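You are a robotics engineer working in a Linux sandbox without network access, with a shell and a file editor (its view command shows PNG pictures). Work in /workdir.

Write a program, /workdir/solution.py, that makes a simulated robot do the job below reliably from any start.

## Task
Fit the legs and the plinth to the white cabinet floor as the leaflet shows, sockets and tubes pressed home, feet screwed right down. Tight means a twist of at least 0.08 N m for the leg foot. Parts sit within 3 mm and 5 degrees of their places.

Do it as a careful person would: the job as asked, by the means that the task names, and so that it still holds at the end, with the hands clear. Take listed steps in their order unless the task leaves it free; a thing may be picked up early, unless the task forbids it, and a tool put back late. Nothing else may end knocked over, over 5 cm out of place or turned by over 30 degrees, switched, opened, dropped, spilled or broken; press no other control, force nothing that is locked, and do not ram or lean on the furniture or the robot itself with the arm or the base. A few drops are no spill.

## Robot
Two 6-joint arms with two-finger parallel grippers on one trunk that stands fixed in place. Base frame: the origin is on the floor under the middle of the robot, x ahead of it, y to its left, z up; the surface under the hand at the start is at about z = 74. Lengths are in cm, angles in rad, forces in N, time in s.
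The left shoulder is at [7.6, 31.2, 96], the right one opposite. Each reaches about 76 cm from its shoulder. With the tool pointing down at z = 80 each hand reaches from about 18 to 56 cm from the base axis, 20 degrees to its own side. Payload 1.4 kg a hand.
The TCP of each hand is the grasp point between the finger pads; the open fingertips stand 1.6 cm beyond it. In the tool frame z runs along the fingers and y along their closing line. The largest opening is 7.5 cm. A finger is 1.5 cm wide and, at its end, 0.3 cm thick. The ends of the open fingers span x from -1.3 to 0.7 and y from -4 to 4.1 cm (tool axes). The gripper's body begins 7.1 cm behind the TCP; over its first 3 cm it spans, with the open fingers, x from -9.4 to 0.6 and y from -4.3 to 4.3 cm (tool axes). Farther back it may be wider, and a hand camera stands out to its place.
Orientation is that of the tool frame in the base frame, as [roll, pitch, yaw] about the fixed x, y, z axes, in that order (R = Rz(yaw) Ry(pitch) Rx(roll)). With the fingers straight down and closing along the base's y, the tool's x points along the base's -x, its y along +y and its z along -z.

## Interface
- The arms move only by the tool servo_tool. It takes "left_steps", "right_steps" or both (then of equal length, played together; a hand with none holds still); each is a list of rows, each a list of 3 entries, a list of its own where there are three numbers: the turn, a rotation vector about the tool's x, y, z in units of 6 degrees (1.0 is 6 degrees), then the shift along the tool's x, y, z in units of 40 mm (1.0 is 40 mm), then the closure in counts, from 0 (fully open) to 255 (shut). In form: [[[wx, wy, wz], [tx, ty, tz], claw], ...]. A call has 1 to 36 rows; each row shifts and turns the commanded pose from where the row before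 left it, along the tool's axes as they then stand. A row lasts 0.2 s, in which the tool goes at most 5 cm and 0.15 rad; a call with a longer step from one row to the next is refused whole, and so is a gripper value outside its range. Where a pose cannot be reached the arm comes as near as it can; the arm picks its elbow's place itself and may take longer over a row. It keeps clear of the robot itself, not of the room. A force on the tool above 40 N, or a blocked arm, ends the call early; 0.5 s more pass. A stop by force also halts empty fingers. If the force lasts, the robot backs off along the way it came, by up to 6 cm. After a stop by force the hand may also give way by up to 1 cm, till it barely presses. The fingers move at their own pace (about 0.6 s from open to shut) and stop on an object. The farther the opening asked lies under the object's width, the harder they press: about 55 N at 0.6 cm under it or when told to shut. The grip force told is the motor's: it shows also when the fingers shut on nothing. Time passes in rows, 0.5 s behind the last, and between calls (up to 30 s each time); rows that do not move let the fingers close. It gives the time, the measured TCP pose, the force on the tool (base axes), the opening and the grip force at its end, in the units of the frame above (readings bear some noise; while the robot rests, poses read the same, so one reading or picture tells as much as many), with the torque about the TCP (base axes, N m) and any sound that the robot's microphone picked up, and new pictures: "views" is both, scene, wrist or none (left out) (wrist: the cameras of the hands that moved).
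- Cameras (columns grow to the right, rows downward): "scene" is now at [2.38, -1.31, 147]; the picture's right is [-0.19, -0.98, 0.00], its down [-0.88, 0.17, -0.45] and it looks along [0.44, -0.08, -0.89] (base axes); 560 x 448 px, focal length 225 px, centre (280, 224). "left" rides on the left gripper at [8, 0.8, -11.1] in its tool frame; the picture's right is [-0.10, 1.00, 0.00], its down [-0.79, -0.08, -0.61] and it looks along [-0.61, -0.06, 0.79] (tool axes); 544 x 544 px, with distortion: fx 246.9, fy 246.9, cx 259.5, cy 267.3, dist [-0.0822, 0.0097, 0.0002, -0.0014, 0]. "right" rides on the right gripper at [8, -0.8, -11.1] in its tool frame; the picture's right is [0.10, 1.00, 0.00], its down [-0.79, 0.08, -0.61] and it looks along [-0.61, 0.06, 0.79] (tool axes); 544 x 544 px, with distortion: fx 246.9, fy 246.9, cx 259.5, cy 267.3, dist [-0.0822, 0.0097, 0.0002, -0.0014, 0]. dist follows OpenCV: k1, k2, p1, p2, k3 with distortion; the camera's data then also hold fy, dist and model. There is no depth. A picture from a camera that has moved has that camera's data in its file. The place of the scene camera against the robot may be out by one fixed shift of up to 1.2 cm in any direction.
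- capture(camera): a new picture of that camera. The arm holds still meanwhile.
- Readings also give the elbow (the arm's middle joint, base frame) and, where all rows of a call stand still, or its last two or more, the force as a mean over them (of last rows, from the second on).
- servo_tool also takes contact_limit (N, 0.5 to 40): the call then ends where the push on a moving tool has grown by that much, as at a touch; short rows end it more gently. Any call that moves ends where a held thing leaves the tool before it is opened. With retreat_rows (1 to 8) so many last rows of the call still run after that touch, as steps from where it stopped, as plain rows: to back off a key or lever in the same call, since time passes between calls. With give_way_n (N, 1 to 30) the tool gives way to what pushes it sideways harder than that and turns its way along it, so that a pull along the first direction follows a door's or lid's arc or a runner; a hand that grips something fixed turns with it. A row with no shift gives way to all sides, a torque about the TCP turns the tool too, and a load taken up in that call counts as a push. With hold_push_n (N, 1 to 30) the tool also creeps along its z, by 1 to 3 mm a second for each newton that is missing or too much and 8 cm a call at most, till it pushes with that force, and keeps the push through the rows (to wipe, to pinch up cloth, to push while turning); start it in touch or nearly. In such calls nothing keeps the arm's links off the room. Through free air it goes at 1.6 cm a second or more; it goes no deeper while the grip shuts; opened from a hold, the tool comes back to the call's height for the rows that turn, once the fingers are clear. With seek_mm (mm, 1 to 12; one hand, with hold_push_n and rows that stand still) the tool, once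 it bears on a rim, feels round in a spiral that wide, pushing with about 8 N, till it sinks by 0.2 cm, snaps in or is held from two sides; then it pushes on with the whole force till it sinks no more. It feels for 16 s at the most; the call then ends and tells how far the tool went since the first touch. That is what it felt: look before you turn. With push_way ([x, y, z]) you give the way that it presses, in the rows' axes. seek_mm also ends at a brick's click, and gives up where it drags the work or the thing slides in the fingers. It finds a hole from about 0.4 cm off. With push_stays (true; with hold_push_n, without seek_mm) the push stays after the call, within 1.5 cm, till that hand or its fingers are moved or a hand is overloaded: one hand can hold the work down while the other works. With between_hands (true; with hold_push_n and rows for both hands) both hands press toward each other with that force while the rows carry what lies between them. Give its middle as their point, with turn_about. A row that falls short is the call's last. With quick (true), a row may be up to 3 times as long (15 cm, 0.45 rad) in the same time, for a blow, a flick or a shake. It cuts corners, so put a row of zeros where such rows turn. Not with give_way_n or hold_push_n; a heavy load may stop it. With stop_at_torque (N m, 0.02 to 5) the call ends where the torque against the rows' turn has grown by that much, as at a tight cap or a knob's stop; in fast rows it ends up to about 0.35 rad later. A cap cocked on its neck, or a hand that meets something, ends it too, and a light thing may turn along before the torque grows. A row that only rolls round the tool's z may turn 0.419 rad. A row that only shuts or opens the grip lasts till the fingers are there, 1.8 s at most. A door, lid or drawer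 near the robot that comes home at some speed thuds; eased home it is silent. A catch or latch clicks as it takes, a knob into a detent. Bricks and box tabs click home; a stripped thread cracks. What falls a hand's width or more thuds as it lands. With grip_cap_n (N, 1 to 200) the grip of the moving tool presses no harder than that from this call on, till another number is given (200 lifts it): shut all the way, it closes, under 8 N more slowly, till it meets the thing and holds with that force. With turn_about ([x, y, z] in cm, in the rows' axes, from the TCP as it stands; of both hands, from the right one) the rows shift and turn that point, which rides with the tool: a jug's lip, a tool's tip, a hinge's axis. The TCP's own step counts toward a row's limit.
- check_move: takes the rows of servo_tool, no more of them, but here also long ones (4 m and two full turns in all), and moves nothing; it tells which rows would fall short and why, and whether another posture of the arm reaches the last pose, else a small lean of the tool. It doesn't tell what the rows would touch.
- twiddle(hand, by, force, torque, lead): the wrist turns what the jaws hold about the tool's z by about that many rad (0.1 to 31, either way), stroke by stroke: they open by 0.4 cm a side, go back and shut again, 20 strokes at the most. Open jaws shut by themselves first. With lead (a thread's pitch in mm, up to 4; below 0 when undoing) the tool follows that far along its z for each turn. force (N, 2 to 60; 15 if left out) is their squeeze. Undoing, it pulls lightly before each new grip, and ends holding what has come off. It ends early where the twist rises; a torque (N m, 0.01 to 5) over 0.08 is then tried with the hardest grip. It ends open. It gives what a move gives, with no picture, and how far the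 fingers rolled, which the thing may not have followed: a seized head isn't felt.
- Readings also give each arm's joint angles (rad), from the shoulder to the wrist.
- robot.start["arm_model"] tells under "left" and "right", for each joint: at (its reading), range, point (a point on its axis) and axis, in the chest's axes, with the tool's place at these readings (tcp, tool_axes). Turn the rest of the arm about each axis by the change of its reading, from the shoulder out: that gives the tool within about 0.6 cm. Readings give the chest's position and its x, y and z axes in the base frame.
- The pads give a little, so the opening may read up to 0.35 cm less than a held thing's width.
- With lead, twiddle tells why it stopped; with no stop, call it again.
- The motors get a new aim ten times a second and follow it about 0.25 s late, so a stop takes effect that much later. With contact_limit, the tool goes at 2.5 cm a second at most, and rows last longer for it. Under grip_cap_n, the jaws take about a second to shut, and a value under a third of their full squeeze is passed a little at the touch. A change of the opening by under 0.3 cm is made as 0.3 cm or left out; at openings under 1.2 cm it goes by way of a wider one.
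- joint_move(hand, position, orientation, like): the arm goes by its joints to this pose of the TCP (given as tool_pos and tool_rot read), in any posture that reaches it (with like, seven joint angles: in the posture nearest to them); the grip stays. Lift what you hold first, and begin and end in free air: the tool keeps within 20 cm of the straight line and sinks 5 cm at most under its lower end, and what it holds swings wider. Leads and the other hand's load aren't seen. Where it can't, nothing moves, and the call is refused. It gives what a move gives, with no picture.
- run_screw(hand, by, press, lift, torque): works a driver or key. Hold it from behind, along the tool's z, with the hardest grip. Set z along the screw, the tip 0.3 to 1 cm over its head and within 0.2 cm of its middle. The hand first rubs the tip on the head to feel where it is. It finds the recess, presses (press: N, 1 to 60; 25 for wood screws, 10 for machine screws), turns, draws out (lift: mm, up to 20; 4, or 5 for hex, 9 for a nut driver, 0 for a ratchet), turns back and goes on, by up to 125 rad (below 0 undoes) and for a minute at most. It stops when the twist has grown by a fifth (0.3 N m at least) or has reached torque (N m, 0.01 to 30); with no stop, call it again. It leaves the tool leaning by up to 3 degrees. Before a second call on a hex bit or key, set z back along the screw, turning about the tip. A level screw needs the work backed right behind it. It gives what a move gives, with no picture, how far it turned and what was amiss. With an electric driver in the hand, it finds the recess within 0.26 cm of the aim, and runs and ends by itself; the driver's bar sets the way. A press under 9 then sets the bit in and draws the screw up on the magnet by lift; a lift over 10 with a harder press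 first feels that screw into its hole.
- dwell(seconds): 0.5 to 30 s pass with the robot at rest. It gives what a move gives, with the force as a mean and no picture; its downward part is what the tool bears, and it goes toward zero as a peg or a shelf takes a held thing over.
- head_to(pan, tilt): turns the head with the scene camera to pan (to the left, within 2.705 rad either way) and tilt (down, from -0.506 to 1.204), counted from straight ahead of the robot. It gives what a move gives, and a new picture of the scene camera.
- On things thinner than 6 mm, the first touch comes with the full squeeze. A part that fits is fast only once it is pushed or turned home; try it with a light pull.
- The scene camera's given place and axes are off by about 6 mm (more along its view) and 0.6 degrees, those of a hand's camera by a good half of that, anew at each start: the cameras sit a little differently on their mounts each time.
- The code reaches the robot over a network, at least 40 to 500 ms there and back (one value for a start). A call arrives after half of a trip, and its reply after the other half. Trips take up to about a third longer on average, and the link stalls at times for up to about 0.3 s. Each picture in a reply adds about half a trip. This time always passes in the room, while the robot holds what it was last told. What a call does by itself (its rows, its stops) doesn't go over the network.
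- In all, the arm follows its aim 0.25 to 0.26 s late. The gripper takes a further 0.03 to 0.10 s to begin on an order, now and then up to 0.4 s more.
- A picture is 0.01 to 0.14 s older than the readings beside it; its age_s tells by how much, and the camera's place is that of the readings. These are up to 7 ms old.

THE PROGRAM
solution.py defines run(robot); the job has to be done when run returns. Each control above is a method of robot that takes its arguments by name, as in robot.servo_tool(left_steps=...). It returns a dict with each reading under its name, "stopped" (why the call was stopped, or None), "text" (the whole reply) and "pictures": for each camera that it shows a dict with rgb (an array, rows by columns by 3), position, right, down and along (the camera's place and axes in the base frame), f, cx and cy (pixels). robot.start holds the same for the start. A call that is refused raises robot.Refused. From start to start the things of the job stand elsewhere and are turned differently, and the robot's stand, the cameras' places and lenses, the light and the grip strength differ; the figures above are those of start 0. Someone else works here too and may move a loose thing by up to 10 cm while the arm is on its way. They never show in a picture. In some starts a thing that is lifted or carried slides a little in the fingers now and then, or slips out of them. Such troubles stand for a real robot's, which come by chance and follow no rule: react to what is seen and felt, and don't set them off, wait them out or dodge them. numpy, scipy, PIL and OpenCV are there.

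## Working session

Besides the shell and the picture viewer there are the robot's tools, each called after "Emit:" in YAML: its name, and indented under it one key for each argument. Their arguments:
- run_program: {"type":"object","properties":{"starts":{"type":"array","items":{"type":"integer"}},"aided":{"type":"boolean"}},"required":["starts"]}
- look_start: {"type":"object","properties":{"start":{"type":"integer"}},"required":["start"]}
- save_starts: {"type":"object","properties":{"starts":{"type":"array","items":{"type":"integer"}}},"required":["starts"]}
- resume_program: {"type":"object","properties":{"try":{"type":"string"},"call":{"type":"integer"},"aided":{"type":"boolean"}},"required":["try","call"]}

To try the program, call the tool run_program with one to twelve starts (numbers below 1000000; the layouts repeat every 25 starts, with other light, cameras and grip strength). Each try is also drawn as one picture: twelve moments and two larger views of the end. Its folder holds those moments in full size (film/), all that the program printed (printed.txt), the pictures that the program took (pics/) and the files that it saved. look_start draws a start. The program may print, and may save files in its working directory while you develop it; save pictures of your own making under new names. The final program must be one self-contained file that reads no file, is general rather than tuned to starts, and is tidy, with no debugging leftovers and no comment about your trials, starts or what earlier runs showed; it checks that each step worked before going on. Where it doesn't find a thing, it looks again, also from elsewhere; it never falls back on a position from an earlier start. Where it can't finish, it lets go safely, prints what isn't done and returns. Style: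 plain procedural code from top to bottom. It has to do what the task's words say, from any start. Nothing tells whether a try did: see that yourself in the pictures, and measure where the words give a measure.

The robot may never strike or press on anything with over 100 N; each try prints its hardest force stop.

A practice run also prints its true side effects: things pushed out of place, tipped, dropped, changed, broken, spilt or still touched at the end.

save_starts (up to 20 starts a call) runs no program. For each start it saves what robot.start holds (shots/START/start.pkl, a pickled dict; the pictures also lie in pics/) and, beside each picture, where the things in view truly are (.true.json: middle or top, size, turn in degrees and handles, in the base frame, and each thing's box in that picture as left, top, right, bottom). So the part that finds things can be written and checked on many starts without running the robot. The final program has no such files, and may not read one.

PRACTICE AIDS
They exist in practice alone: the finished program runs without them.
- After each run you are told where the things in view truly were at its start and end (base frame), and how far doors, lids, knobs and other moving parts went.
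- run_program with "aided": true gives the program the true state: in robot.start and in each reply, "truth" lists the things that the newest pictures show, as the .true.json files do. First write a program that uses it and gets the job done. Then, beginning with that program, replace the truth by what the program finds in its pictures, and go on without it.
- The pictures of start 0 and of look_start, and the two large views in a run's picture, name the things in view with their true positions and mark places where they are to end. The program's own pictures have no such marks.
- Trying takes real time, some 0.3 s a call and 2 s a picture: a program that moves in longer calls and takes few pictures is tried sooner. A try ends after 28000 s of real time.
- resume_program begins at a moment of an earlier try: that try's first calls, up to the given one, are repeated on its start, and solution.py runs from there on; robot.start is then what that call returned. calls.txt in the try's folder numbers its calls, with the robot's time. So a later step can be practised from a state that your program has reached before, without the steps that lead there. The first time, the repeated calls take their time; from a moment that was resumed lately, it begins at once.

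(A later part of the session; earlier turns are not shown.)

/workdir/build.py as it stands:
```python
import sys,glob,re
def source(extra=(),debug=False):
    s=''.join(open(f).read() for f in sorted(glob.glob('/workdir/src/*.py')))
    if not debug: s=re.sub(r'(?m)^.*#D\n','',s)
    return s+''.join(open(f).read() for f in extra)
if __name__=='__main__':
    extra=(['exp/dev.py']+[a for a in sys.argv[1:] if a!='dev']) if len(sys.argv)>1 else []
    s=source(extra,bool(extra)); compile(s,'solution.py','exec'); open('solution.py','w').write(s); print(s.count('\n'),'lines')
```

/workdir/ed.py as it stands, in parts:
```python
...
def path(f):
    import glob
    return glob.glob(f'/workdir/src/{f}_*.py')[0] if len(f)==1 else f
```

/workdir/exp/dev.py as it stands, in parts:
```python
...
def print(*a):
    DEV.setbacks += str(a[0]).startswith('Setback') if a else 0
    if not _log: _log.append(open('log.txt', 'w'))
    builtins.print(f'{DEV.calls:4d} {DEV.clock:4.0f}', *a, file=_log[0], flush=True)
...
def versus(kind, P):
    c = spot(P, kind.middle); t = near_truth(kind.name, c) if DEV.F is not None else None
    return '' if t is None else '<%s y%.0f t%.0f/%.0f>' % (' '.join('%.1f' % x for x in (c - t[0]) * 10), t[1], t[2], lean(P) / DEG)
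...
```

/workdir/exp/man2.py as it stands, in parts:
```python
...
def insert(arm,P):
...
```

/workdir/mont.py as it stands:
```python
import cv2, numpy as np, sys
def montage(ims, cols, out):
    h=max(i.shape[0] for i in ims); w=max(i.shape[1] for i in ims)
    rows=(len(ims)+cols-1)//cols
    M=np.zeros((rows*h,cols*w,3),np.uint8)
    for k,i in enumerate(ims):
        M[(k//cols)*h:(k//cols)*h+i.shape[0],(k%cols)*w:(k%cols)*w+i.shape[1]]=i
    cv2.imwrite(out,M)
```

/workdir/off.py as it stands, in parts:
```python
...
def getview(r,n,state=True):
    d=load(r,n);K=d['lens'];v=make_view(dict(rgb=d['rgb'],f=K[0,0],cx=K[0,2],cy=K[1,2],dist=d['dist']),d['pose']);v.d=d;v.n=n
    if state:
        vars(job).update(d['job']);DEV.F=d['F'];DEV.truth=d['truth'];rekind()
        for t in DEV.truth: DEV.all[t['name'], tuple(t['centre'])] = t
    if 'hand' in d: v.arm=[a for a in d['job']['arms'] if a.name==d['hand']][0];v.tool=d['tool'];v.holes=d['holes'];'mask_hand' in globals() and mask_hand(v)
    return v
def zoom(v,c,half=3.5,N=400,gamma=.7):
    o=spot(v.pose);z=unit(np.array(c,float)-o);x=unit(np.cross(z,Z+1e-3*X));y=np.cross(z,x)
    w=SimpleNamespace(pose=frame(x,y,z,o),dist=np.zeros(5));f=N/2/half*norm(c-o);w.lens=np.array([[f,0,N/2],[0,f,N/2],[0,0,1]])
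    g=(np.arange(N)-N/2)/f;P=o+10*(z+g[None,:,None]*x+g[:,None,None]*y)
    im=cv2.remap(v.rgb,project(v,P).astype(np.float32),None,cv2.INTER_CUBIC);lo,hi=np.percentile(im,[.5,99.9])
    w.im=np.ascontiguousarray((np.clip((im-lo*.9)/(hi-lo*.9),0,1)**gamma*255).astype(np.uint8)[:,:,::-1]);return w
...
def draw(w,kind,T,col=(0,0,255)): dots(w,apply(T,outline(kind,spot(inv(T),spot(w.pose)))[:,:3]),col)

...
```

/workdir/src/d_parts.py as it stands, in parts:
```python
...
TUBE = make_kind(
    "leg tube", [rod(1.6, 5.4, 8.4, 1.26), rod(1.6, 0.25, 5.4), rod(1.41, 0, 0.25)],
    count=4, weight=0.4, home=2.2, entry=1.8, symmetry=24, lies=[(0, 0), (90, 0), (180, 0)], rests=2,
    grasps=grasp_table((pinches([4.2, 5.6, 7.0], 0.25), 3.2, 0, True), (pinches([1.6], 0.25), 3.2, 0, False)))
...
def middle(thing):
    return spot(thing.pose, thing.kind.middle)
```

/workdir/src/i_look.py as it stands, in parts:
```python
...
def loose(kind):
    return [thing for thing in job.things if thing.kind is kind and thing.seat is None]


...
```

```bash
cd /workdir && cat src/i_look.py; cat exp/e23.py; ls runs | tail -20
```

```text
# ---------------------------------------------------------------- looking round

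def aimed(arm, place, slant=0, sideways=0, roll=0):
    """A tool pose at a place; the fingers slant away from the shoulder (degrees)."""
    out = np.asarray(place) - spot(arm.shoulder)
    return (shift(place) @ turn(Z, np.arctan2(out[..., 1], out[..., 0])) @ turn(Y, -slant * DEG)
            @ turn(X, sideways * DEG) @ turn(Z, roll * DEG) @ DOWN)


def mask_arms(view):
    """Mark the pixels that the arms cover, but for the one that bears the camera."""
    for arm in job.arms:
        if arm is not view.arm:
            points, radii = arm_balls(arm, arm.q[None], arm.opening, bool(arm.load))
            depths = apply(inv(view.pose), points[0])[:, 2]
            for pixel, radius, depth in zip(project(view, points[0]), radii, depths):
                if depth > 5:
                    cv2.circle(view.free, pixel.astype(int).tolist(), int((radius + 2) * view.lens[0, 0] / depth), 0, -1)
    return view


def scene_view():
    for arm in job.arms:
        park(arm)
    picture = job.robot.capture(camera="scene")["pictures"]["scene"]
    return chart(mask_arms(make_view(picture, job.base @ given_camera(picture))))


def find_work_frame():
    for arm in job.arms:
        follow(arm, swing_path(arm.q, rest_posture(arm)), rest=0)
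    for pan, tilt in [(-0.1, 1.05), (0.3, 0.9), (-0.5, 0.9), (0, 1.2)]:
        job.robot.head_to(pan=pan, tilt=tilt)
        job.robot.dwell(seconds=0.5)
        picture = job.robot.capture(camera="scene")["pictures"]["scene"]
        floor = find_floor(make_view(picture, given_camera(picture)))
        if floor is not None:
            job.base = inv(floor)
            for arm in job.arms:
                arm.shoulder = job.base @ arm.root
            return
    raise Setback("the cabinet floor is not in sight")


def calibrate_arm(arm):
    """Look at the floor's holes from several sides, to learn where the hand truly is."""
    side, views = arm.side, []
    for place, slant, sideways, roll in [
            ([-2, 4 * side, 22], 10, 0, 0), ([-4, 0, 16], 20, 15 * side, 60 * side),
            ([-4, 0, 16], 20, -15 * side, -60 * side), ([-4, 6 * side, 14], 40, 0, 0),
            ([0, 0, 26], 5, 0, 0), ([0, -4 * side, 20], 15, 0, 30), ([-2, 0, 18], 15, 0, -30)]:
        inward, more = unit((spot(arm.shoulder) - place) * [1, 1, 0]), np.arange(20)
        postures = posture(arm, aimed(arm, place + np.outer(more, inward), slant + 2 * more, sideways, roll))
        postures = postures[postures[:, 2] > STRETCHED + 0.15]
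        if len(postures) and len(views) < 4:
            follow(arm, swing_path(arm.q, postures[0]), picture=True)
            view = hand_view(arm)
            if view.holes >= SURE_HOLES:
                views.append(chart(mask_arms(view)))
    follow(arm, swing_path(arm.q, raised(arm, arm.q, 22, 4)), rest=0)
    follow(arm, swing_path(arm.q, rest_posture(arm)), rest=0)
    if len(views) < 2:
        raise Setback(f"the {arm.name} hand's camera does not find the floor's holes")
    return views


def outlooks(arm):
    """Postures, new ones each time and clear of all that is known, from which the hand's camera sees the table."""
    bearing, out, height, slant, roll = job.dice.uniform([-1.1, 24, 8, -20, -80], [1.1, 68, 25, 45, 80], (4000, 5)).T
    places = np.c_[spot(arm.shoulder)[:2] + np.c_[np.cos(bearing), np.sin(bearing)] * out[:, None], height]
    postures = posture(arm, aimed(arm, places, slant, 0, roll), 0.2)
    postures = postures[postures[:, 2] > STRETCHED]
    return postures[arm_gaps(arm, postures, 7.5, job.things + job.bench).min(0) > 3]


def sight_worth(view, pose, points, normals, near):
    """How well a camera at a pose sees small faces that should be seen from this near."""
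    way = spot(pose) - points
    facing = np.sum(unit(way) * normals, 1)
    worth = np.clip((1.4 * facing - 0.4) * (near / norm(way, axis=1)) ** 2, 0, 0.6)
    return worth * (sample(view.free, project(view, points + 2 * np.array([X, -X, Y, -Y])[:, None], pose)).min(0) > 0.99)


def look_at(points, normals, near, views, most):
    """Add views from the hands till the points are seen well, each from two sides."""
    def seen(view, pose):
        stand_in = Record(**{**vars(view), "pose": pose})
        return sight_worth(view, pose, points, normals, near) * in_sight(stand_in, points, small)

    small = [thing for thing in job.things if thing.kind is not PLINTH and thing.seat is None]
    need = np.maximum(1 - sum(seen(view, view.pose) for view in views), np.zeros(len(points)))
    options = [Record(arm=arm, q=q, pose=tool_pose(arm, q) @ arm.mount, checked=False)
               for arm in job.arms if not arm.load for q in outlooks(arm)]
    worth = np.array([sight_worth(option.arm.sample_view, option.pose, points, normals, near) for option in options])
    eyes, chosen = np.array([spot(option.pose) for option in options]), []
    while len(chosen) < most:
        gains = np.minimum(worth, need) @ need
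        best = options[gains.argmax()]
        if gains.max() < 0.1 + 0.008 * len(points):
            break
        if best.checked:
            chosen.append(best)
            need = np.maximum(need - worth[gains.argmax()], 0)
            worth[norm(eyes - spot(best.pose), axis=1) < 7] = 0
        else:
            best.checked = True
            worth[gains.argmax()] = seen(best.arm.sample_view, best.pose)
    for option in sorted(chosen, key=lambda option: (option.arm.side, -option.arm.side * option.q[0])):
        ready_fingers(option.arm, 7.5)
        travel(option.arm, tool_pose(option.arm, option.q), picture=True)
        views.append(chart(mask_arms(hand_view(option.arm))))


def survey(views, centre=(0, 0, 0), radius=np.inf):
    """Find the loose parts round a place anew, with a closer look at what is in doubt."""
    def within(points):
        return norm((points - centre)[..., :2], axis=-1) < radius

    grid = MAP[::15, ::15][job.table_top[::15, ::15]] + 0.5 * Z
    in_reach = np.min([norm(grid - spot(arm.shoulder), axis=1) for arm in job.arms], 0) < 80
    look_at(grid[in_reach & within(grid) & (grid[:, 0] < 32) & (abs(grid[:, 1]) < 58)], Z, min(2 * radius, 32), views, 9)
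    stale = [thing for kind in SMALL_PARTS for thing in loose(kind) if within(middle(thing))]
    job.things = [thing for thing in job.things if thing not in stale]
    kept = loose(TUBE)
    faces = [(place, Z) for place in find_parts(views, job.table_top & widened(within(MAP), 2), strict=True)]
    region = np.any([norm(MAP - place, axis=2) < 5 for place, _ in faces], 0)
    for tube in (tube for tube in loose(TUBE) if tube not in kept):
        judge_mouth(tube, views)
        if tube.mouth < 1:
            ends = [(spot(tube.pose), -tube.pose[:3, 2]), (spot(tube.pose, TUBE.height * Z), tube.pose[:3, 2])]
            faces.append(max(ends, key=lambda end: end[1] @ (Z - X)))
    if faces:
        print('  closer', np.array(faces)[:, 0].round().astype(int).tolist())  #D
        known, count = loose(TUBE), len(views)
        look_at(*np.swapaxes(faces, 0, 1), 18, views, 7)
        find_parts(views, region)
        for tube in loose(TUBE):
            judge_mouth(tube, views[count:] if tube in known else views)
    survey_note()  #D


def missing(kind):
    return sum(thing.kind is kind for thing in job.things) < kind.count


def loose(kind):
    return [thing for thing in job.things if thing.kind is kind and thing.seat is None]


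def first_look():
    job.things, job.bench = [], []
    find_work_frame()
    views = [scene_view()]
    dump(views[0])  #D
    for arm in job.arms:
        views += calibrate_arm(arm)
        arm.sample_view = Record(**{key: vars(views[-1])[key] for key in ("free", "lens", "dist")})
    find_bench(views)
    pose = find_plinth(views)
    if pose is not None:
        job.things.append(make_thing(PLINTH, pose))
        job.bench.append(make_thing(RACK, pose))
    survey(views)


def cover(view, thing):
    """How well a thing's silhouette is filled with a part's colours, from -1 to 1."""
    signs = part_signs(view, [thing])[silhouette(view, thing.kind.shape, thing.pose) > 0]
    return signs.sum() / (abs(signs).sum() + 10)


def close_look(arm, thing):
    """Set a loose part's pose right from above, unless it is hidden. Tells whether all is about as it was planned."""
    view = chart(hand_view(arm))
    if thing.kind is not PLINTH and in_sight(view, apply(thing.pose, thing.kind.edges[:, :3]), [thing]).mean() < 0.25:
        print('  hidden')  #D
        return True
    tilts = 4 * (thing.kind is FOOT)
    pose, share = fit(view, thing.kind, thing.pose, spread([0.35, 0.35, 0.01], [tilts, tilts, 6]), [thing])
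    change, thing.pose = step_to(thing.pose, pose), pose
    print(f'  close v{DEV.n - 1} {share:.2f} cover {cover(view, thing):.2f} cal {view.holes} {view.share:.2f} {view.chi:.0f}', mmdeg(change), versus(thing.kind, pose))  #D
    if share < (0.35 if thing.kind is PLINTH else np.interp(cover(view, thing), [-1, 0.3, 0.7, 0.9], [0.75, 0.35, 0.35, 0.25])):
        job.things.remove(thing)
        raise Setback(f"the {thing.kind.name} is not where it was")
    known = len(job.things)
    find_parts([view], norm(MAP - middle(thing), axis=2) < 9, strict=True)
    turned = thing.kind is TUBE and judge_mouth(thing, [view])
    return len(job.things) == known and not turned and norm(change[:3]) < 0.8 and norm(change[3:]) < 7 * DEG


def look_in_hand(arm):
    """See how the load sits in the fingers; it may have slid."""
    view, kind = hand_view(arm), arm.load.kind
    axes = np.kron(np.eye(2), view.tool[:3, :3].T)
    pose = view.tool @ arm.grip
    spin = spread([0, 0, 0], [0, 0, 3]) @ np.kron(np.eye(2), pose[:3, :3].T)
    still = fit(view, kind, pose, np.r_[spread([0.1, 0.1, 0.1], [0, 0, 0]), spin], [arm.load])
    slid = fit(view, kind, pose, np.r_[spread([0.35, 0.06, 0.35], [1, 6, 0]) @ axes, 2 * spin], [arm.load])
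    print(f'  in hand v{DEV.n - 1} cal {view.holes} {view.share:.2f} {view.chi:.0f} still {still[1]:.2f}', mmdeg(step_to(pose, still[0])), versus(kind, still[0]), f'slid {slid[1]:.2f}', mmdeg(step_to(pose, slid[0])), versus(kind, slid[0]))  #D
    pose, share = slid if slid[1] > still[1] + 0.07 else still
    if share > 0.3:
        arm.grip, arm.load.pose = inv(view.tool) @ pose, pose
        if pose[2, 2] > 0.9 and upside_down(arm.load, [view]):
            arm.grip = arm.grip @ END_FOR_END
            raise Setback("the leg tube is upside down")


def work():
    DEV.limit = 200; DEV.most = 5
    def out(t): return min(norm((middle(t) - spot(shoulder_pose(a)))[:2]) for a in job.arms)
    for kind in (TUBE, CLIP):
        at = middle(max(loose(kind), key=out))
        for _ in range(8):
            t = min(loose(kind), key=lambda t: norm(middle(t) - at)); at = middle(t)
            try:
                plan = plan_carry(t, seats(kind, 1))
                print('far', kind.name, middle(t).round(), 'r%.1f' % out(t), 'cost %.0f' % plan.cost)
                if plan.cost < TOUCH_COST: break
                plan = plan_drag(t)
                if np.isinf(plan.cost): print('no drag'); break
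                drag_nearer(plan)
            except Setback as why:
                print('Setback', why)
                try:
                    free_hands(); survey([], middle(t), 14)
                except Setback as why: print('Setback', why)
028_start9
029_start10
029_start13
029_start19
029_start2
029_start22
029_start24
029_start4
029_start7
030_start19
030_start24
030_start32
030_start44
030_start7
031_start19
031_start24
031_start32
031_start44
031_start69
031_start7
```

```bash
cd /workdir && for s in 19 44 69; do echo == $s; grep -n -E "far |drag|Setback|close v|hidden|landed|pinched" runs/031_start$s/log.txt | cut -c1-190; done
```

```text
== 19
3:  45  161 far leg tube [26. 42.  2.] r73.5 cost inf
4:  45  161 drag leg tube [26. 42.  2.] by [-2.  2.] turn 0 slant 65 opening 0.0 cost 33
5:  47  169   close v21 0.61 cover 0.67 cal 0 0.00 0 [-2.8 1.1 -0.1 | -0.0 -0.0 -0.1] <-2.9 0.1 -0.1 y48 t90/90>
6:  49  173     landed [0.2 -0.5 6.2 | 0.1 -0.3 0.1] [-0.11  1.5  -0.89 -0.22  0.06  1.28]
7:  50  175     pinched 0.0
8:  53  182     dragged <-7.2 3.5 -0.1 y138 t90/90>
12:  66  217 far leg tube [25. 42.  2.] r72.9 cost inf
13:  66  217 drag leg tube [25. 42.  2.] by [-2.  2.] turn 0 slant 65 opening 0.0 cost 32
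14:  68  225   close v28 0.61 cover 0.69 cal 0 0.00 0 [-1.4 3.6 -0.1 | -0.0 0.0 0.4] <-2.2 1.4 -0.1 y138 t90/90>
15:  70  230     landed [1.7 -1.2 5.8 | -0.1 -0.8 -0.1] [-0.09  1.54 -0.97 -0.19  0.05  1.28]
16:  71  232     pinched 0.0
17:  74  239     dragged <-1.5 -1.2 -0.1 y138 t90/90>
21:  87  273 far leg tube [24. 43.  2.] r71.9 cost inf
22:  87  273 drag leg tube [24. 43.  2.] by [-3.  3.] turn 0 slant 65 opening 0.0 cost 31
23:  89  280   close v35 0.66 cover 0.74 cal 0 0.00 0 [-0.7 2.7 -0.1 | 0.0 0.0 0.1] <-1.7 -0.4 -0.1 y138 t90/90>
24:  91  284     landed [0.6 0.0 3.2 | -0.1 -0.4 0.0] [-0.08  1.54 -0.97 -0.19  0.05  1.28]
25:  92  286     pinched 0.0
26:  95  293     dragged <0.7 -2.1 -0.1 y138 t90/90>
29: 111  347 far leg tube [23. 45.  2.] r70.3 cost inf
30: 111  347 drag leg tube [23. 45.  2.] by [-4.  4.] turn 0 slant 65 opening 0.0 cost 30
31: 113  354   close v43 0.57 cover 0.70 cal 0 0.00 0 [0.1 3.0 -0.1 | 0.0 0.0 0.2] <-0.8 1.9 -0.2 y138 t90/90>
32: 115  359     landed [0.9 -1.8 2.4 | -0.2 -0.2 0.1] [-0.06  1.52 -0.92 -0.21  0.05  1.28]
33: 116  360     pinched 0.0
34: 119  368     dragged <2.6 -2.4 -0.2 y-42 t90/90>
38: 132  401 far leg tube [21. 47.  2.] r68.1 cost 108
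39: 132  401 drag leg tube [21. 47.  2.] by [-7. -0.] turn 0 slant 45 opening 4.3 cost 20
40: 134  405   close v50 0.72 cover 0.69 cal 0 0.00 0 [0.7 1.5 -0.0 | -0.0 -0.0 -0.2] <-0.4 -0.4 -0.1 y-42 t90/90>
41: 137  412     landed [-0.6 -1.0 3.2 | 0.1 0.1 -0.1] [ 0.08  1.25 -0.71  0.2  -0.05 -0.74]
42: 138  416     pinched 0.0
43: 141  424     dragged <-76.7 9.4 -0.1 y-49 t90/90>
46: 153  450 far leg tube [22. 46.  2.] r69.9 cost 112
47: 153  450 drag leg tube [22. 46.  2.] by [-7. -0.] turn 0 slant 45 opening 4.3 cost 18
48: 155  455   close v57 0.82 cover 0.74 cal 0 0.00 0 [3.8 1.0 -0.0 | 0.0 0.0 1.3] <3.4 0.3 -0.1 y-49 t90/90>
49: 157  459     landed [-4.4 -2.2 -4.6 | -0.4 1.2 -0.3] [ 0.07  1.42 -1.04  0.38 -0.05 -0.74]
50: 158  462     pinched 3.04
51: 161  469     dragged <7.1 2.0 -0.1 y-56 t90/90>
53: 171  490 far leg tube [16. 46.  2.] r63.9 cost 26
54: 171  490 far plinth clip [ 25. -24.   2.] r74.7 cost inf
55: 171  490 drag plinth clip [ 25. -24.   2.] by [-1.  4.] turn 0 slant 60 opening 0.0 cost 110
56: 174  504   close v63 0.66 cover 0.62 cal 0 0.90 2 [0.6 -1.6 0.0 | 0.0 0.0 -5.2] <1.0 -0.2 0.0 y46 t0/0>
57: 176  509     landed [-1.3 -0.5 0.6 | -0.3 0.4 -0.1] [-0.09  1.59 -1.09  0.07 -0.02 -1.36]
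58: 177  510     pinched 0.0
59: 180  518     dragged <-9.0 26.7 0.0 y38 t0/0>
62: 189  539 far plinth clip [ 25. -23.   2.] r75.1 cost inf
63: 189  539 drag plinth clip [ 25. -23.   2.] by [-1.  4.] turn 0 slant 60 opening 0.0 cost 47
64: 191  545   close v68 0.61 cover 0.53 cal 0 0.93 4 [0.7 0.7 0.0 | 0.0 0.0 -4.4] <0.1 0.0 0.0 y38 t0/0>
65: 193  550     landed [-0.6 1.5 -1.6 | 0.0 0.4 -0.1] [-0.08  1.63 -1.18  0.11 -0.02 -1.36]
66: 194  551     pinched 0.0
67: 197  558     dragged <-9.1 29.9 0.0 y34 t0/0>
68: 201  568 on.py", line 1824, in drag_nearer
== 44
3:  43  162 far leg tube [26. 42.  2.] r73.6 cost inf
4:  43  162 drag leg tube [26. 42.  2.] by [-2.  2.] turn 0 slant 65 opening 0.0 cost 34
5:  45  172   close v21 0.77 cover 0.57 cal 0 0.00 0 [2.1 2.0 -0.0 | -0.0 -0.0 -0.0] <2.1 1.0 -0.1 y48 t90/90>
6:  47  178     landed [2.3 0.8 6.1 | -0.1 -1.2 -0.0] [ 0.03  1.6  -1.08 -0.15 -0.07 -1.28]
7:  48  179     pinched 0.0
8:  51  188     dragged <-1.2 4.3 -0.1 y138 t90/90>
10:  59  209 far leg tube [25. 42.  2.] r73.0 cost inf
11:  59  209 drag leg tube [25. 42.  2.] by [-2.  2.] turn 0 slant 65 opening 0.0 cost 33
12:  61  217   close v26 0.75 cover 0.62 cal 0 0.00 0 [2.1 2.9 0.0 | -0.0 -0.0 -0.3] <1.9 1.0 -0.0 y138 t90/90>
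13:  63  222     landed [1.8 0.4 5.7 | -0.0 -0.5 -0.1] [ 0.04  1.53 -0.94 -0.2  -0.07 -1.28]
14:  64  224     pinched 0.0
15:  67  232     dragged <-0.4 2.4 -0.0 y138 t90/90>
19:  78  264 far leg tube [25. 43.  2.] r72.4 cost inf
20:  78  264 drag leg tube [25. 43.  2.] by [-3.  3.] turn 0 slant 65 opening 0.0 cost 32
21:  80  273   close v32 0.84 cover 0.83 cal 0 0.00 0 [0.4 0.7 -0.1 | -0.0 -0.0 -0.6] <1.1 0.0 -0.1 y138 t90/90>
22:  82  278     landed [0.6 -1.0 4.7 | -0.1 -0.1 -0.3] [-0.1   1.53 -0.96 -0.19  0.06  1.28]
23:  83  280     pinched 0.0
24:  86  288     dragged <1.5 -2.7 -0.1 y137 t90/90>
27:  98  324 far leg tube [23. 45.  2.] r70.8 cost inf
28:  98  324 drag leg tube [23. 45.  2.] by [-3.  3.] turn 0 slant 65 opening 0.0 cost 30
29: 100  332   close v39 0.87 cover 0.87 cal 0 0.00 0 [1.7 0.7 -0.0 | -0.0 -0.0 -1.0] <0.2 -0.8 -0.1 y137 t90/90>
30: 102  337     landed [1.4 -1.4 4.3 | -0.1 -0.5 -0.2] [-0.07  1.49 -0.85 -0.26  0.06  1.28]
31: 103  339     pinched 0.0
32: 106  347     dragged <0.5 -3.6 -0.1 y-43 t90/90>
36: 117  379 far leg tube [22. 46.  2.] r69.4 cost inf
37: 117  379 drag leg tube [22. 46.  2.] by [-7. -0.] turn 0 slant 45 opening 4.3 cost 29
38: 119  384   close v45 0.77 cover 0.67 cal 0 0.00 0 [2.6 1.9 -0.0 | -0.0 -0.0 -0.9] <1.1 -0.6 -0.1 y-43 t90/90>
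39: 122  393     landed [0.7 -1.3 2.3 | 0.1 -0.1 0.1] [ 0.06  1.37 -0.94  0.31 -0.03 -0.75]
40: 123  396     pinched 3.06
41: 126  404     dragged <1.8 4.6 -0.1 y127 t90/90>
44: 138  437 far leg tube [16. 46.  2.] r63.6 cost 26
45: 138  437 far plinth clip [ 25. -24.   2.] r74.8 cost inf
46: 138  437 drag plinth clip [ 25. -24.   2.] by [-9. -3.] turn 0 slant 55 opening 0.0 cost 101
47: 141  451   close v52 0.37 cover 0.78 cal 0 0.00 0 [-2.3 1.1 -0.0 | 0.0 0.0 1.1] <-2.4 2.0 -0.0 y46 t0/0>
48: 143  456     landed [0.6 0.0 3.1 | 0.2 -0.3 -0.1] [-0.19  1.57 -1.08  0.14  0.11  1.61]
49: 144  458     pinched 0.0
50: 147  466     dragged <-45.1 -15.2 -0.0 y39 t0/0>
53: 156  488 far plinth clip [ 21. -25.   2.] r71.3 cost inf
54: 156  488 drag plinth clip [ 21. -25.   2.] by [-4.  0.] turn 0 slant 50 opening 0.0 cost 22
55: 158  497   close v57 0.37 cover 0.87 cal 0 0.00 0 [-0.6 1.9 0.0 | 0.0 0.0 2.7] <-0.9 2.8 0.0 y39 t0/0>
56: 160  503     landed [-0.2 -0.1 2.0 | 0.1 -0.0 -0.3] [-0.21  1.48 -1.02  0.27  0.1   1.17]
57: 161  504     pinched 0.0
58: 164  513     dragged <-8.0 -3.2 0.0 y40 t0/0>
60: 174  537 far plinth clip [ 19. -24.   2.] r68.6 cost 179
61: 174  537 drag plinth clip [ 19. -24.   2.] by [-4. -9.] turn 0 slant 45 opening 0.0 cost 29
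62: 176  546   close v63 0.67 cover 0.79 cal 2 0.79 3 [0.1 -0.9 -0.0 | 0.0 0.0 -2.7] <0.3 0.3 -0.0 y40 t0/0>
63: 179  555     landed [0.3 1.0 4.2 | -0.1 -0.2 -0.1] [-0.    1.4  -0.93  0.35 -0.   -1.36]
64: 180  557     pinched 0.0
65: 183  565     dragged <-24.2 -52.3 -0.0 y44 t0/0>
68: 194  595 far plinth clip [ 18. -26.   2.] r68.3 cost 177
69: 194  595 drag plinth clip [ 18. -26.   2.] by [-4.  6.] turn 0 slant 50 opening 0.0 cost 30
70: 196  606   close v69 0.48 cover 0.77 cal 0 0.00 0 [-0.3 1.5 -0.1 | 0.0 0.0 2.1] <-0.5 1.3 -0.1 y44 t0/0>
71: 199  615     landed [2.1 -0.6 6.4 | -0.3 -0.6 -0.3] [-0.29  1.43 -0.93  0.22  0.1   1.16]
72: 200  616     pinched 0.0
80:    drag_nearer(plan)
82:  File "solution.py", line 1818, in drag_nearer
== 69
3:  42  151 far leg tube [26. 42.  2.] r73.6 cost inf
4:  42  151 drag leg tube [26. 42.  2.] by [-2.  2.] turn 0 slant 65 opening 0.0 cost 33
5:  44  158   close v21 0.78 cover 0.69 cal 0 0.00 0 [1.6 1.3 -0.0 | -0.0 -0.0 -0.1] <1.6 0.4 -0.1 y48 t90/90>
6:  47  166     landed [1.8 -1.7 4.8 | -0.0 -0.9 -0.0] [ 0.03  1.59 -1.06 -0.15 -0.05 -1.28]
7:  48  168     pinched 0.0
8:  51  175     dragged <-0.7 -0.3 -0.1 y137 t90/90>
11:  60  194 far leg tube [25. 43.  2.] r72.8 cost inf
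12:  60  194 drag leg tube [25. 43.  2.] by [-3.  3.] turn 0 slant 65 opening 0.0 cost 31
13:  62  204   close v26 0.81 cover 0.73 cal 0 0.00 0 [3.9 1.1 -0.0 | -0.0 -0.0 -1.1] <2.4 -0.3 -0.1 y137 t90/90>
14:  64  208     landed [1.6 0.7 4.2 | -0.2 -0.9 -0.1] [ 0.04  1.65 -1.18 -0.09 -0.05 -1.28]
15:  65  210     pinched 0.0
16:  68  217     dragged <-6.3 6.0 -0.1 y137 t90/90>
18:  76  240 far leg tube [25. 43.  2.] r72.2 cost inf
19:  76  240 drag leg tube [25. 43.  2.] by [-3.  3.] turn 0 slant 65 opening 0.0 cost 30
20:  78  250   close v31 0.77 cover 0.72 cal 0 0.00 0 [4.2 2.4 0.0 | -0.0 -0.0 -1.3] <1.5 1.0 -0.0 y137 t90/90>
21:  80  255     landed [5.2 -1.1 7.9 | 0.3 -2.0 0.1] [ 0.05  1.58 -1.03 -0.19 -0.05 -1.28]
22:  81  256     pinched 0.0
23:  84  264     dragged <5.9 -3.7 -0.0 y137 t90/90>
27:  97  294 far leg tube [23. 45.  2.] r70.6 cost inf
28:  97  294 drag leg tube [23. 45.  2.] by [-7. -0.] turn 0 slant 45 opening 4.3 cost 25
29:  99  299   close v38 0.22 cover -0.91 cal 0 0.00 0 [-5.1 7.3 -0.0 | -0.0 -0.0 -6.5] <-8.4 9.7 -0.1 y137 t90/90>
30:  99  299 Setback the leg tube is not where it was
33: 109  323 far leg tube [23. 45.  2.] r70.6 cost inf
34: 109  323 drag leg tube [23. 45.  2.] by [-7. -0.] turn 0 slant 45 opening 4.3 cost 25
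35: 111  327   close v43 0.21 cover 0.10 cal 0 0.00 0 [5.3 5.4 0.0 | 0.0 0.0 7.2] <9.5 1.1 -0.0 y137 t90/90>
36: 111  327 Setback the leg tube is not where it was
39: 121  350 far leg tube [23. 45.  2.] r70.6 cost inf
40: 121  350 drag leg tube [23. 45.  2.] by [-7. -0.] turn 0 slant 45 opening 4.3 cost 25
41: 123  354   close v48 0.14 cover -0.44 cal 0 0.00 0 [14.1 -8.2 0.0 | 0.0 0.0 4.1] <16.4 -11.2 -0.0 y137 t90/90>
42: 123  354 Setback the leg tube is not where it was
45: 135  385 far leg tube [23. 45.  2.] r70.6 cost inf
46: 135  385 drag leg tube [23. 45.  2.] by [-7. -0.] turn 0 slant 45 opening 4.3 cost 25
47: 137  391   close v54 0.29 cover 0.42 cal 0 0.00 0 [5.3 4.4 0.0 | 0.0 -0.0 1.8] <6.3 2.5 -0.0 y137 t90/90>
48: 137  391 Setback the leg tube is not where it was
51: 147  416 far leg tube [23. 45.  2.] r70.6 cost inf
52: 147  416 drag leg tube [23. 45.  2.] by [-7. -0.] turn 0 slant 45 opening 4.3 cost 25
53: 149  421   close v59 0.70 cover 0.58 cal 0 0.00 0 [9.8 2.4 0.1 | -0.0 -0.0 -1.0] <9.3 1.9 0.1 y137 t90/90>
54: 149  421 far plinth clip [ 25. -24.   2.] r74.7 cost inf
55: 149  421 drag plinth clip [ 25. -24.   2.] by [-1.  7.] turn 0 slant 60 opening 0.0 cost 44
56: 152  435   close v60 0.66 cover 0.73 cal 0 0.00 0 [-1.6 -1.8 -0.0 | 0.0 0.0 -0.2] <-1.6 -0.8 -0.0 y46 t0/0>
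57: 154  439     landed [-1.9 -0.2 -2.0 | 0.1 0.7 -0.2] [-0.11  1.55 -1.02  0.04  0.01 -1.38]
58: 155  441     pinched 0.0
59: 158  448     dragged <-15.8 48.7 -0.0 y28 t0/0>
62: 169  481 far plinth clip [ 25. -23.   2.] r74.8 cost inf
63: 169  481 drag plinth clip [ 25. -23.   2.] by [-1. -4.] turn 0 slant 60 opening 0.0 cost 43
64: 171  486   close v66 0.46 cover 0.63 cal 0 0.99 3 [-0.9 0.6 -0.1 | 0.0 0.0 2.0] <-3.1 1.5 -0.1 y28 t0/0>
65: 173  491     landed [0.2 0.7 0.4 | -0.0 -0.0 0.2] [ 0.02  1.58 -1.11  0.08  0.01 -1.38]
66: 174  492     pinched 0.0
67: 177  500     dragged <-19.1 -18.0 -0.1 y34 t0/0>
69: 185  520 far plinth clip [ 26. -24.   2.] r75.6 cost inf
70: 185  520 drag plinth clip [ 26. -24.   2.] by [-1. -4.] turn 0 slant 65 opening 0.0 cost 44
71: 187  526   close v71 0.49 cover 0.68 cal 0 0.93 3 [-1.2 0.0 -0.2 | 0.0 0.0 0.4] <-2.3 1.0 -0.2 y34 t0/0>
72: 189  531     landed [0.3 0.2 1.6 | -0.0 -0.0 -0.0] [-0.    1.59 -1.05 -0.08  0.   -1.38]
73: 190  532     pinched 0.0
74: 193  540     dragged <-21.8 -14.3 -0.2 y38 t0/0>
75: 201  559 on.py", line 1824, in drag_nearer
```

```bash
cd /workdir && cat show.py off.py | head -120; python3 show.py 031_start69 38 43 48 54
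```

```text
import pickle,sys,cv2,glob,numpy as np
from mont import montage
import types
if 'rec' not in sys.modules:
    sys.modules['rec']=types.ModuleType('rec');sys.modules['rec'].Record=type('Record',(types.SimpleNamespace,),{})
def rundir(r): return (glob.glob(f'/workdir/runs/{r}') or sorted(glob.glob(f'/workdir/runs/{r}*')))[-1]
def load(r,n): return pickle.load(open(f'{rundir(r)}/v{n:03d}.pkl','rb'))
def img(r,n,crop=True):
    d=load(r,n);im=d['rgb'][:,:,::-1]
    if 'hand' in d: im=im[::-1,::-1][140 if crop else 0:]
    im=im.copy();cv2.putText(im,f"{n} {d['tag']}",(5,16),0,.5,(0,0,255));return im
if __name__=='__main__':
    montage([img(sys.argv[1],int(n)) for n in sys.argv[2:]],3,'v/a.png')
import build,pickle,json,time,sys,glob
from show import load,rundir,img,montage
import builtins
exec(build.source(['exp/dev.py'],True));print=builtins.print
job.bench=[];np.set_printoptions(precision=2,suppress=True,linewidth=200)
def getview(r,n,state=True):
    d=load(r,n);K=d['lens'];v=make_view(dict(rgb=d['rgb'],f=K[0,0],cx=K[0,2],cy=K[1,2],dist=d['dist']),d['pose']);v.d=d;v.n=n
    if state:
        vars(job).update(d['job']);DEV.F=d['F'];DEV.truth=d['truth'];rekind()
        for t in DEV.truth: DEV.all[t['name'], tuple(t['centre'])] = t
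    if 'hand' in d: v.arm=[a for a in d['job']['arms'] if a.name==d['hand']][0];v.tool=d['tool'];v.holes=d['holes'];'mask_hand' in globals() and mask_hand(v)
    return v
def zoom(v,c,half=3.5,N=400,gamma=.7):
    o=spot(v.pose);z=unit(np.array(c,float)-o);x=unit(np.cross(z,Z+1e-3*X));y=np.cross(z,x)
    w=SimpleNamespace(pose=frame(x,y,z,o),dist=np.zeros(5));f=N/2/half*norm(c-o);w.lens=np.array([[f,0,N/2],[0,f,N/2],[0,0,1]])
    g=(np.arange(N)-N/2)/f;P=o+10*(z+g[None,:,None]*x+g[:,None,None]*y)
    im=cv2.remap(v.rgb,project(v,P).astype(np.float32),None,cv2.INTER_CUBIC);lo,hi=np.percentile(im,[.5,99.9])
    w.im=np.ascontiguousarray((np.clip((im-lo*.9)/(hi-lo*.9),0,1)**gamma*255).astype(np.uint8)[:,:,::-1]);return w
def dots(w,P,col=(0,0,255)):
    for u in project(w,np.array(P,float).reshape(-1,3)): cv2.circle(w.im,tuple((np.clip(u,-1e4,1e4)*16).astype(int).tolist()),12,col,-1,cv2.LINE_AA,4)
def ortho(v,z,x0,x1,y0,y1,ppc,grid=5):
    xs=np.arange(x1,x0,-1/ppc);ys=np.arange(y1,y0,-1/ppc)
    im=sample(v.rgb,project(v,plane_grid(xs,ys,z)));im=np.ascontiguousarray(((im/255).clip(0,1)**.75*255).astype(np.uint8)[:,:,::-1])
    for x in np.arange(np.ceil(x0/grid)*grid,x1,grid):
        cv2.putText(im,'%g'%x,(0,int((x1-x)*ppc)+4),0,.35,(255,0,0))
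        for y in np.arange(np.ceil(y0/grid)*grid,y1,grid): cv2.circle(im,(int(round((y1-y)*ppc)),int(round((x1-x)*ppc))),1,(0,0,255),-1)
    for y in np.arange(np.ceil(y0/grid)*grid,y1,grid): cv2.putText(im,'%g'%y,(int((y1-y)*ppc)-10,10),0,.35,(255,0,0))
    return im

def draw(w,kind,T,col=(0,0,255)): dots(w,apply(T,outline(kind,spot(inv(T),spot(w.pose)))[:,:3]),col)

def gettrace(r):
    f=open(rundir(r)+'/trace.pk','rb');L=[]
    while True:
        try: L.append(SimpleNamespace(**pickle.load(f)))
        except EOFError: return L

def alltraces(pat):
    for d in sorted(glob.glob(f'/workdir/runs/{pat}/trace.pk')):
        f=open(d,'rb');T=[]
        while True:
            try: T.append(SimpleNamespace(**pickle.load(f)))
            except Exception: break
        yield d.split('/')[-2],T

def desync(t):
    J=joint_rates(t.motor); tau=-(np.array(t.force)@J[:3]/100+np.array(t.moment)@J[3:])
    return t.commands[-1]-t.motor-tau/STIFFNESS
```

View /workdir/v/a.png

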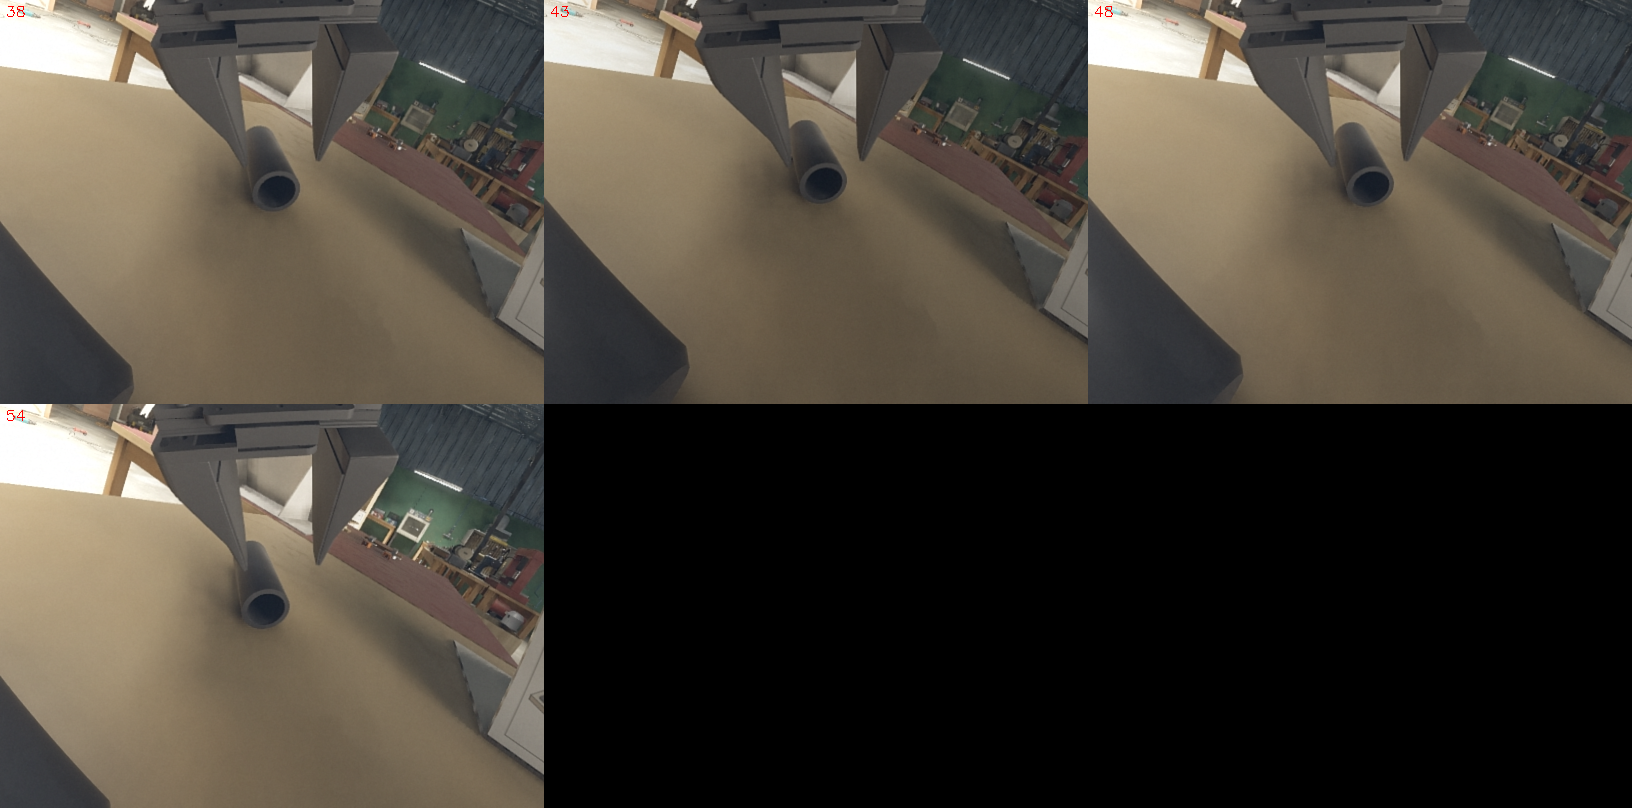

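```bash
cd /workdir && cat src/f_fit.py && cat > /tmp/q.py <<'E'
import sys;sys.path.insert(0,'/workdir')
from off import *
ims=[]
for n in (38,43,48,54,59):
    v=getview('031_start69',n)
    t=min(loose(TUBE),key=lambda t:norm(middle(t)-[23,45,2]))
    w=zoom(v,middle(t),6);draw(w,TUBE,t.pose);ims.append(w.im)
    print(n,v.arm.motor,versus(TUBE,t.pose))
montage(ims,3,'v/a.png')
E
python3 /tmp/q.py
```

```text
# ---------------------------------------------------------------- fitting shapes to pictures

def in_sight(view, points, ignore=()):
    """Which points lie in the picture, with neither the hand nor a known thing before them."""
    clear = sample(view.free, project(view, points)[None])[0] > 0.99
    eye = spot(view.pose)
    for thing in job.things + job.bench + [arm.load for arm in job.arms if arm.load]:
        if thing not in ignore and clear.any():
            into = inv(thing.pose)
            if norm(np.cross(unit(points - eye), middle(thing) - eye), axis=1).min() < thing.kind.size:
                clear &= ~blocked(thing.kind.shape, apply(into, points + 0.15 * unit(eye - points)), spot(into, eye))
    return clear


def darker(view, points, others):
    """How much darker (as a logarithm) points look than others; zero where they are hidden."""
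    clear = in_sight(view, points) & in_sight(view, others)
    if clear.sum() < 3:
        return 0.0
    light = np.median(sample(view.smooth, project(view, np.array([points[clear], others[clear]]))).mean(2), 1)
    return np.log((light[1] + 1) / (light[0] + 1))


def contrast(change, level):
    """How surely a change of colour per pixel is an edge, from 0 to 1."""
    power = np.mean(change ** 2, -1)
    return power / (power + (0.8 + 0.012 * level.mean(-1)) ** 2)


def edge_peaks(view, pixels, normals, reach):
    """Offsets and strengths of the picture's edges along each normal."""
    offsets = np.arange(-reach - 1, reach + 2)
    colours = sample(view.smooth, pixels[:, None] + offsets[:, None] * normals[:, None])
    along = normals[:, None, ::-1] * [1.2, -1.2]
    for sign in (-1, 1):
        colours += sample(view.smooth, pixels[:, None] + offsets[:, None] * normals[:, None] + sign * along)
    change = np.gradient(colours / 3, axis=1)
    size = norm(change, axis=2)
    before, here, after = size[:, :-2], size[:, 1:-1], size[:, 2:]
    fine = np.clip((after - before) / (2 * np.maximum(2 * here - before - after, 1e-6)), -0.5, 0.5)
    strength = contrast(change, colours / 3)[:, 1:-1] * (here >= before) * (here > after)
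    return offsets[1:-1] + fine, strength


def spread(shifts, degrees):
    """The steps by which a pose may be off, along and about the work frame's axes."""
    sizes = np.r_[shifts, np.array(degrees) * DEG]
    return np.diag(sizes)[sizes > 0]


def seen_edges(view, kind, pose, ignore=()):
    """Points, directions and weights (7) of a part's edges in a view; its contour counts most."""
    eye = spot(inv(pose), spot(view.pose))
    edges = outline(kind, eye)
    edges = edges[in_sight(view, apply(pose, edges[:, :3]), ignore)]
    points, ways = edges[:, :3], edges[:, 3:]
    across = np.cross(ways, unit(eye - points))
    inner = np.all([blocked(kind.shape, 3 * (points + side * unit(across)) - 2 * eye, eye) for side in (-0.03, 0.03)], 0)
    return np.c_[apply(pose, points), ways @ pose[:3, :3].T, kind.gap * norm(across, axis=1) * np.where(inner, 0.3, 1)]


def align(view, edges, pivot, spread, sharpness=0.7):
    """Move edges onto those of a picture. The rows of spread are the steps by which they may be off.

    Gives the amount of each step, the share of the edges that were found, and the amounts' information.
    """
    amounts, points, weights = np.zeros(len(spread)), edges[:, :3] - pivot, edges[:, 6]
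    if weights.sum() < 2:
        return amounts, 0.0, np.eye(len(spread))
    for stage in range(3):
        pixels, rates = jacobian(lambda a: project(view, apply(nudged(shift(pivot), a @ spread), points)), amounts)
        along = project(view, apply(nudged(shift(pivot), amounts @ spread), points + 0.01 * edges[:, 3:6])) - pixels
        normals = unit(along)[:, ::-1] * [1, -1]
        slope = np.einsum("na,nak->nk", normals, rates)
        reach = int(np.clip(2.5 * norm(slope, axis=1).max(), 4, 40)) if stage == 0 else 5
        offsets, strength = edge_peaks(view, pixels, normals, reach)
        blur = max(1.3, sharpness, reach / 10)
        steps = np.zeros((1, len(spread)))
        if stage == 0:
            field = cv2.GaussianBlur(strength, (0, 1), blur) * blur * 2.5
            trials = np.random.default_rng(0).normal(size=(1500, len(spread))) * np.linspace(0, 1.3, 1500)[:, None] ** 0.4
            columns = np.clip(np.rint(trials @ slope.T).astype(int) + reach, 0, 2 * reach)
            merit = np.minimum(field, 1)[np.arange(len(edges)), columns] @ weights - 0.1 * np.sum(trials ** 2, 1)
            steps = np.r_[steps, trials[np.argsort(-merit)[:6]]]
        for width in np.geomspace(blur, sharpness, 6):
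            miss = offsets - (steps @ slope.T)[..., None]
            pull = strength * np.exp(-0.5 * (miss / width) ** 2)
            share = pull / (pull.sum(2, keepdims=True) + 0.15) * weights[:, None] * 2 / sharpness ** 2
            known = np.einsum("sn,na,nb->sab", share.sum(2), slope, slope) + np.eye(len(spread))
            wanted = np.sum(share * offsets, 2) @ slope - amounts
            steps = np.linalg.solve(known, wanted[..., None])[..., 0]
        found = pull.max(2) @ weights
        best = np.argmax(found - 0.1 * np.sum((amounts + steps) ** 2, 1))
        amounts = amounts + steps[best]
    return amounts, found[best] / weights.sum(), known[best]


def fit(view, kind, pose, spread, ignore=()):
    """Fit a part to a picture; gives its pose and the share of its edges that were found."""
    sharpness = np.hypot(0.7, kind.rough * view.lens[0, 0] / norm(spot(pose) - spot(view.pose)))
    amounts, share, _ = align(view, seen_edges(view, kind, pose, ignore), spot(pose), spread, sharpness)
    return nudged(pose, amounts @ spread), share


38 [ 0.04  1.38 -1.1   0.46 -0.02 -0.76] <-0.0 -1.0 -0.0 y137 t90/90>
43 [ 0.04  1.38 -1.06  0.46 -0.02 -0.76] <0.0 -1.0 -0.0 y137 t90/90>
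48 [ 0.04  1.37 -1.09  0.47 -0.02 -0.76] <0.0 -1.0 -0.0 y137 t90/90>
54 [ 0.03  1.36 -1.06  0.45 -0.01 -0.76] <0.0 -1.0 -0.0 y137 t90/90>
59 [ 0.04  1.4  -1.08  0.48 -0.03 -0.76] <-0.0 -1.0 -0.0 y137 t90/90>
```

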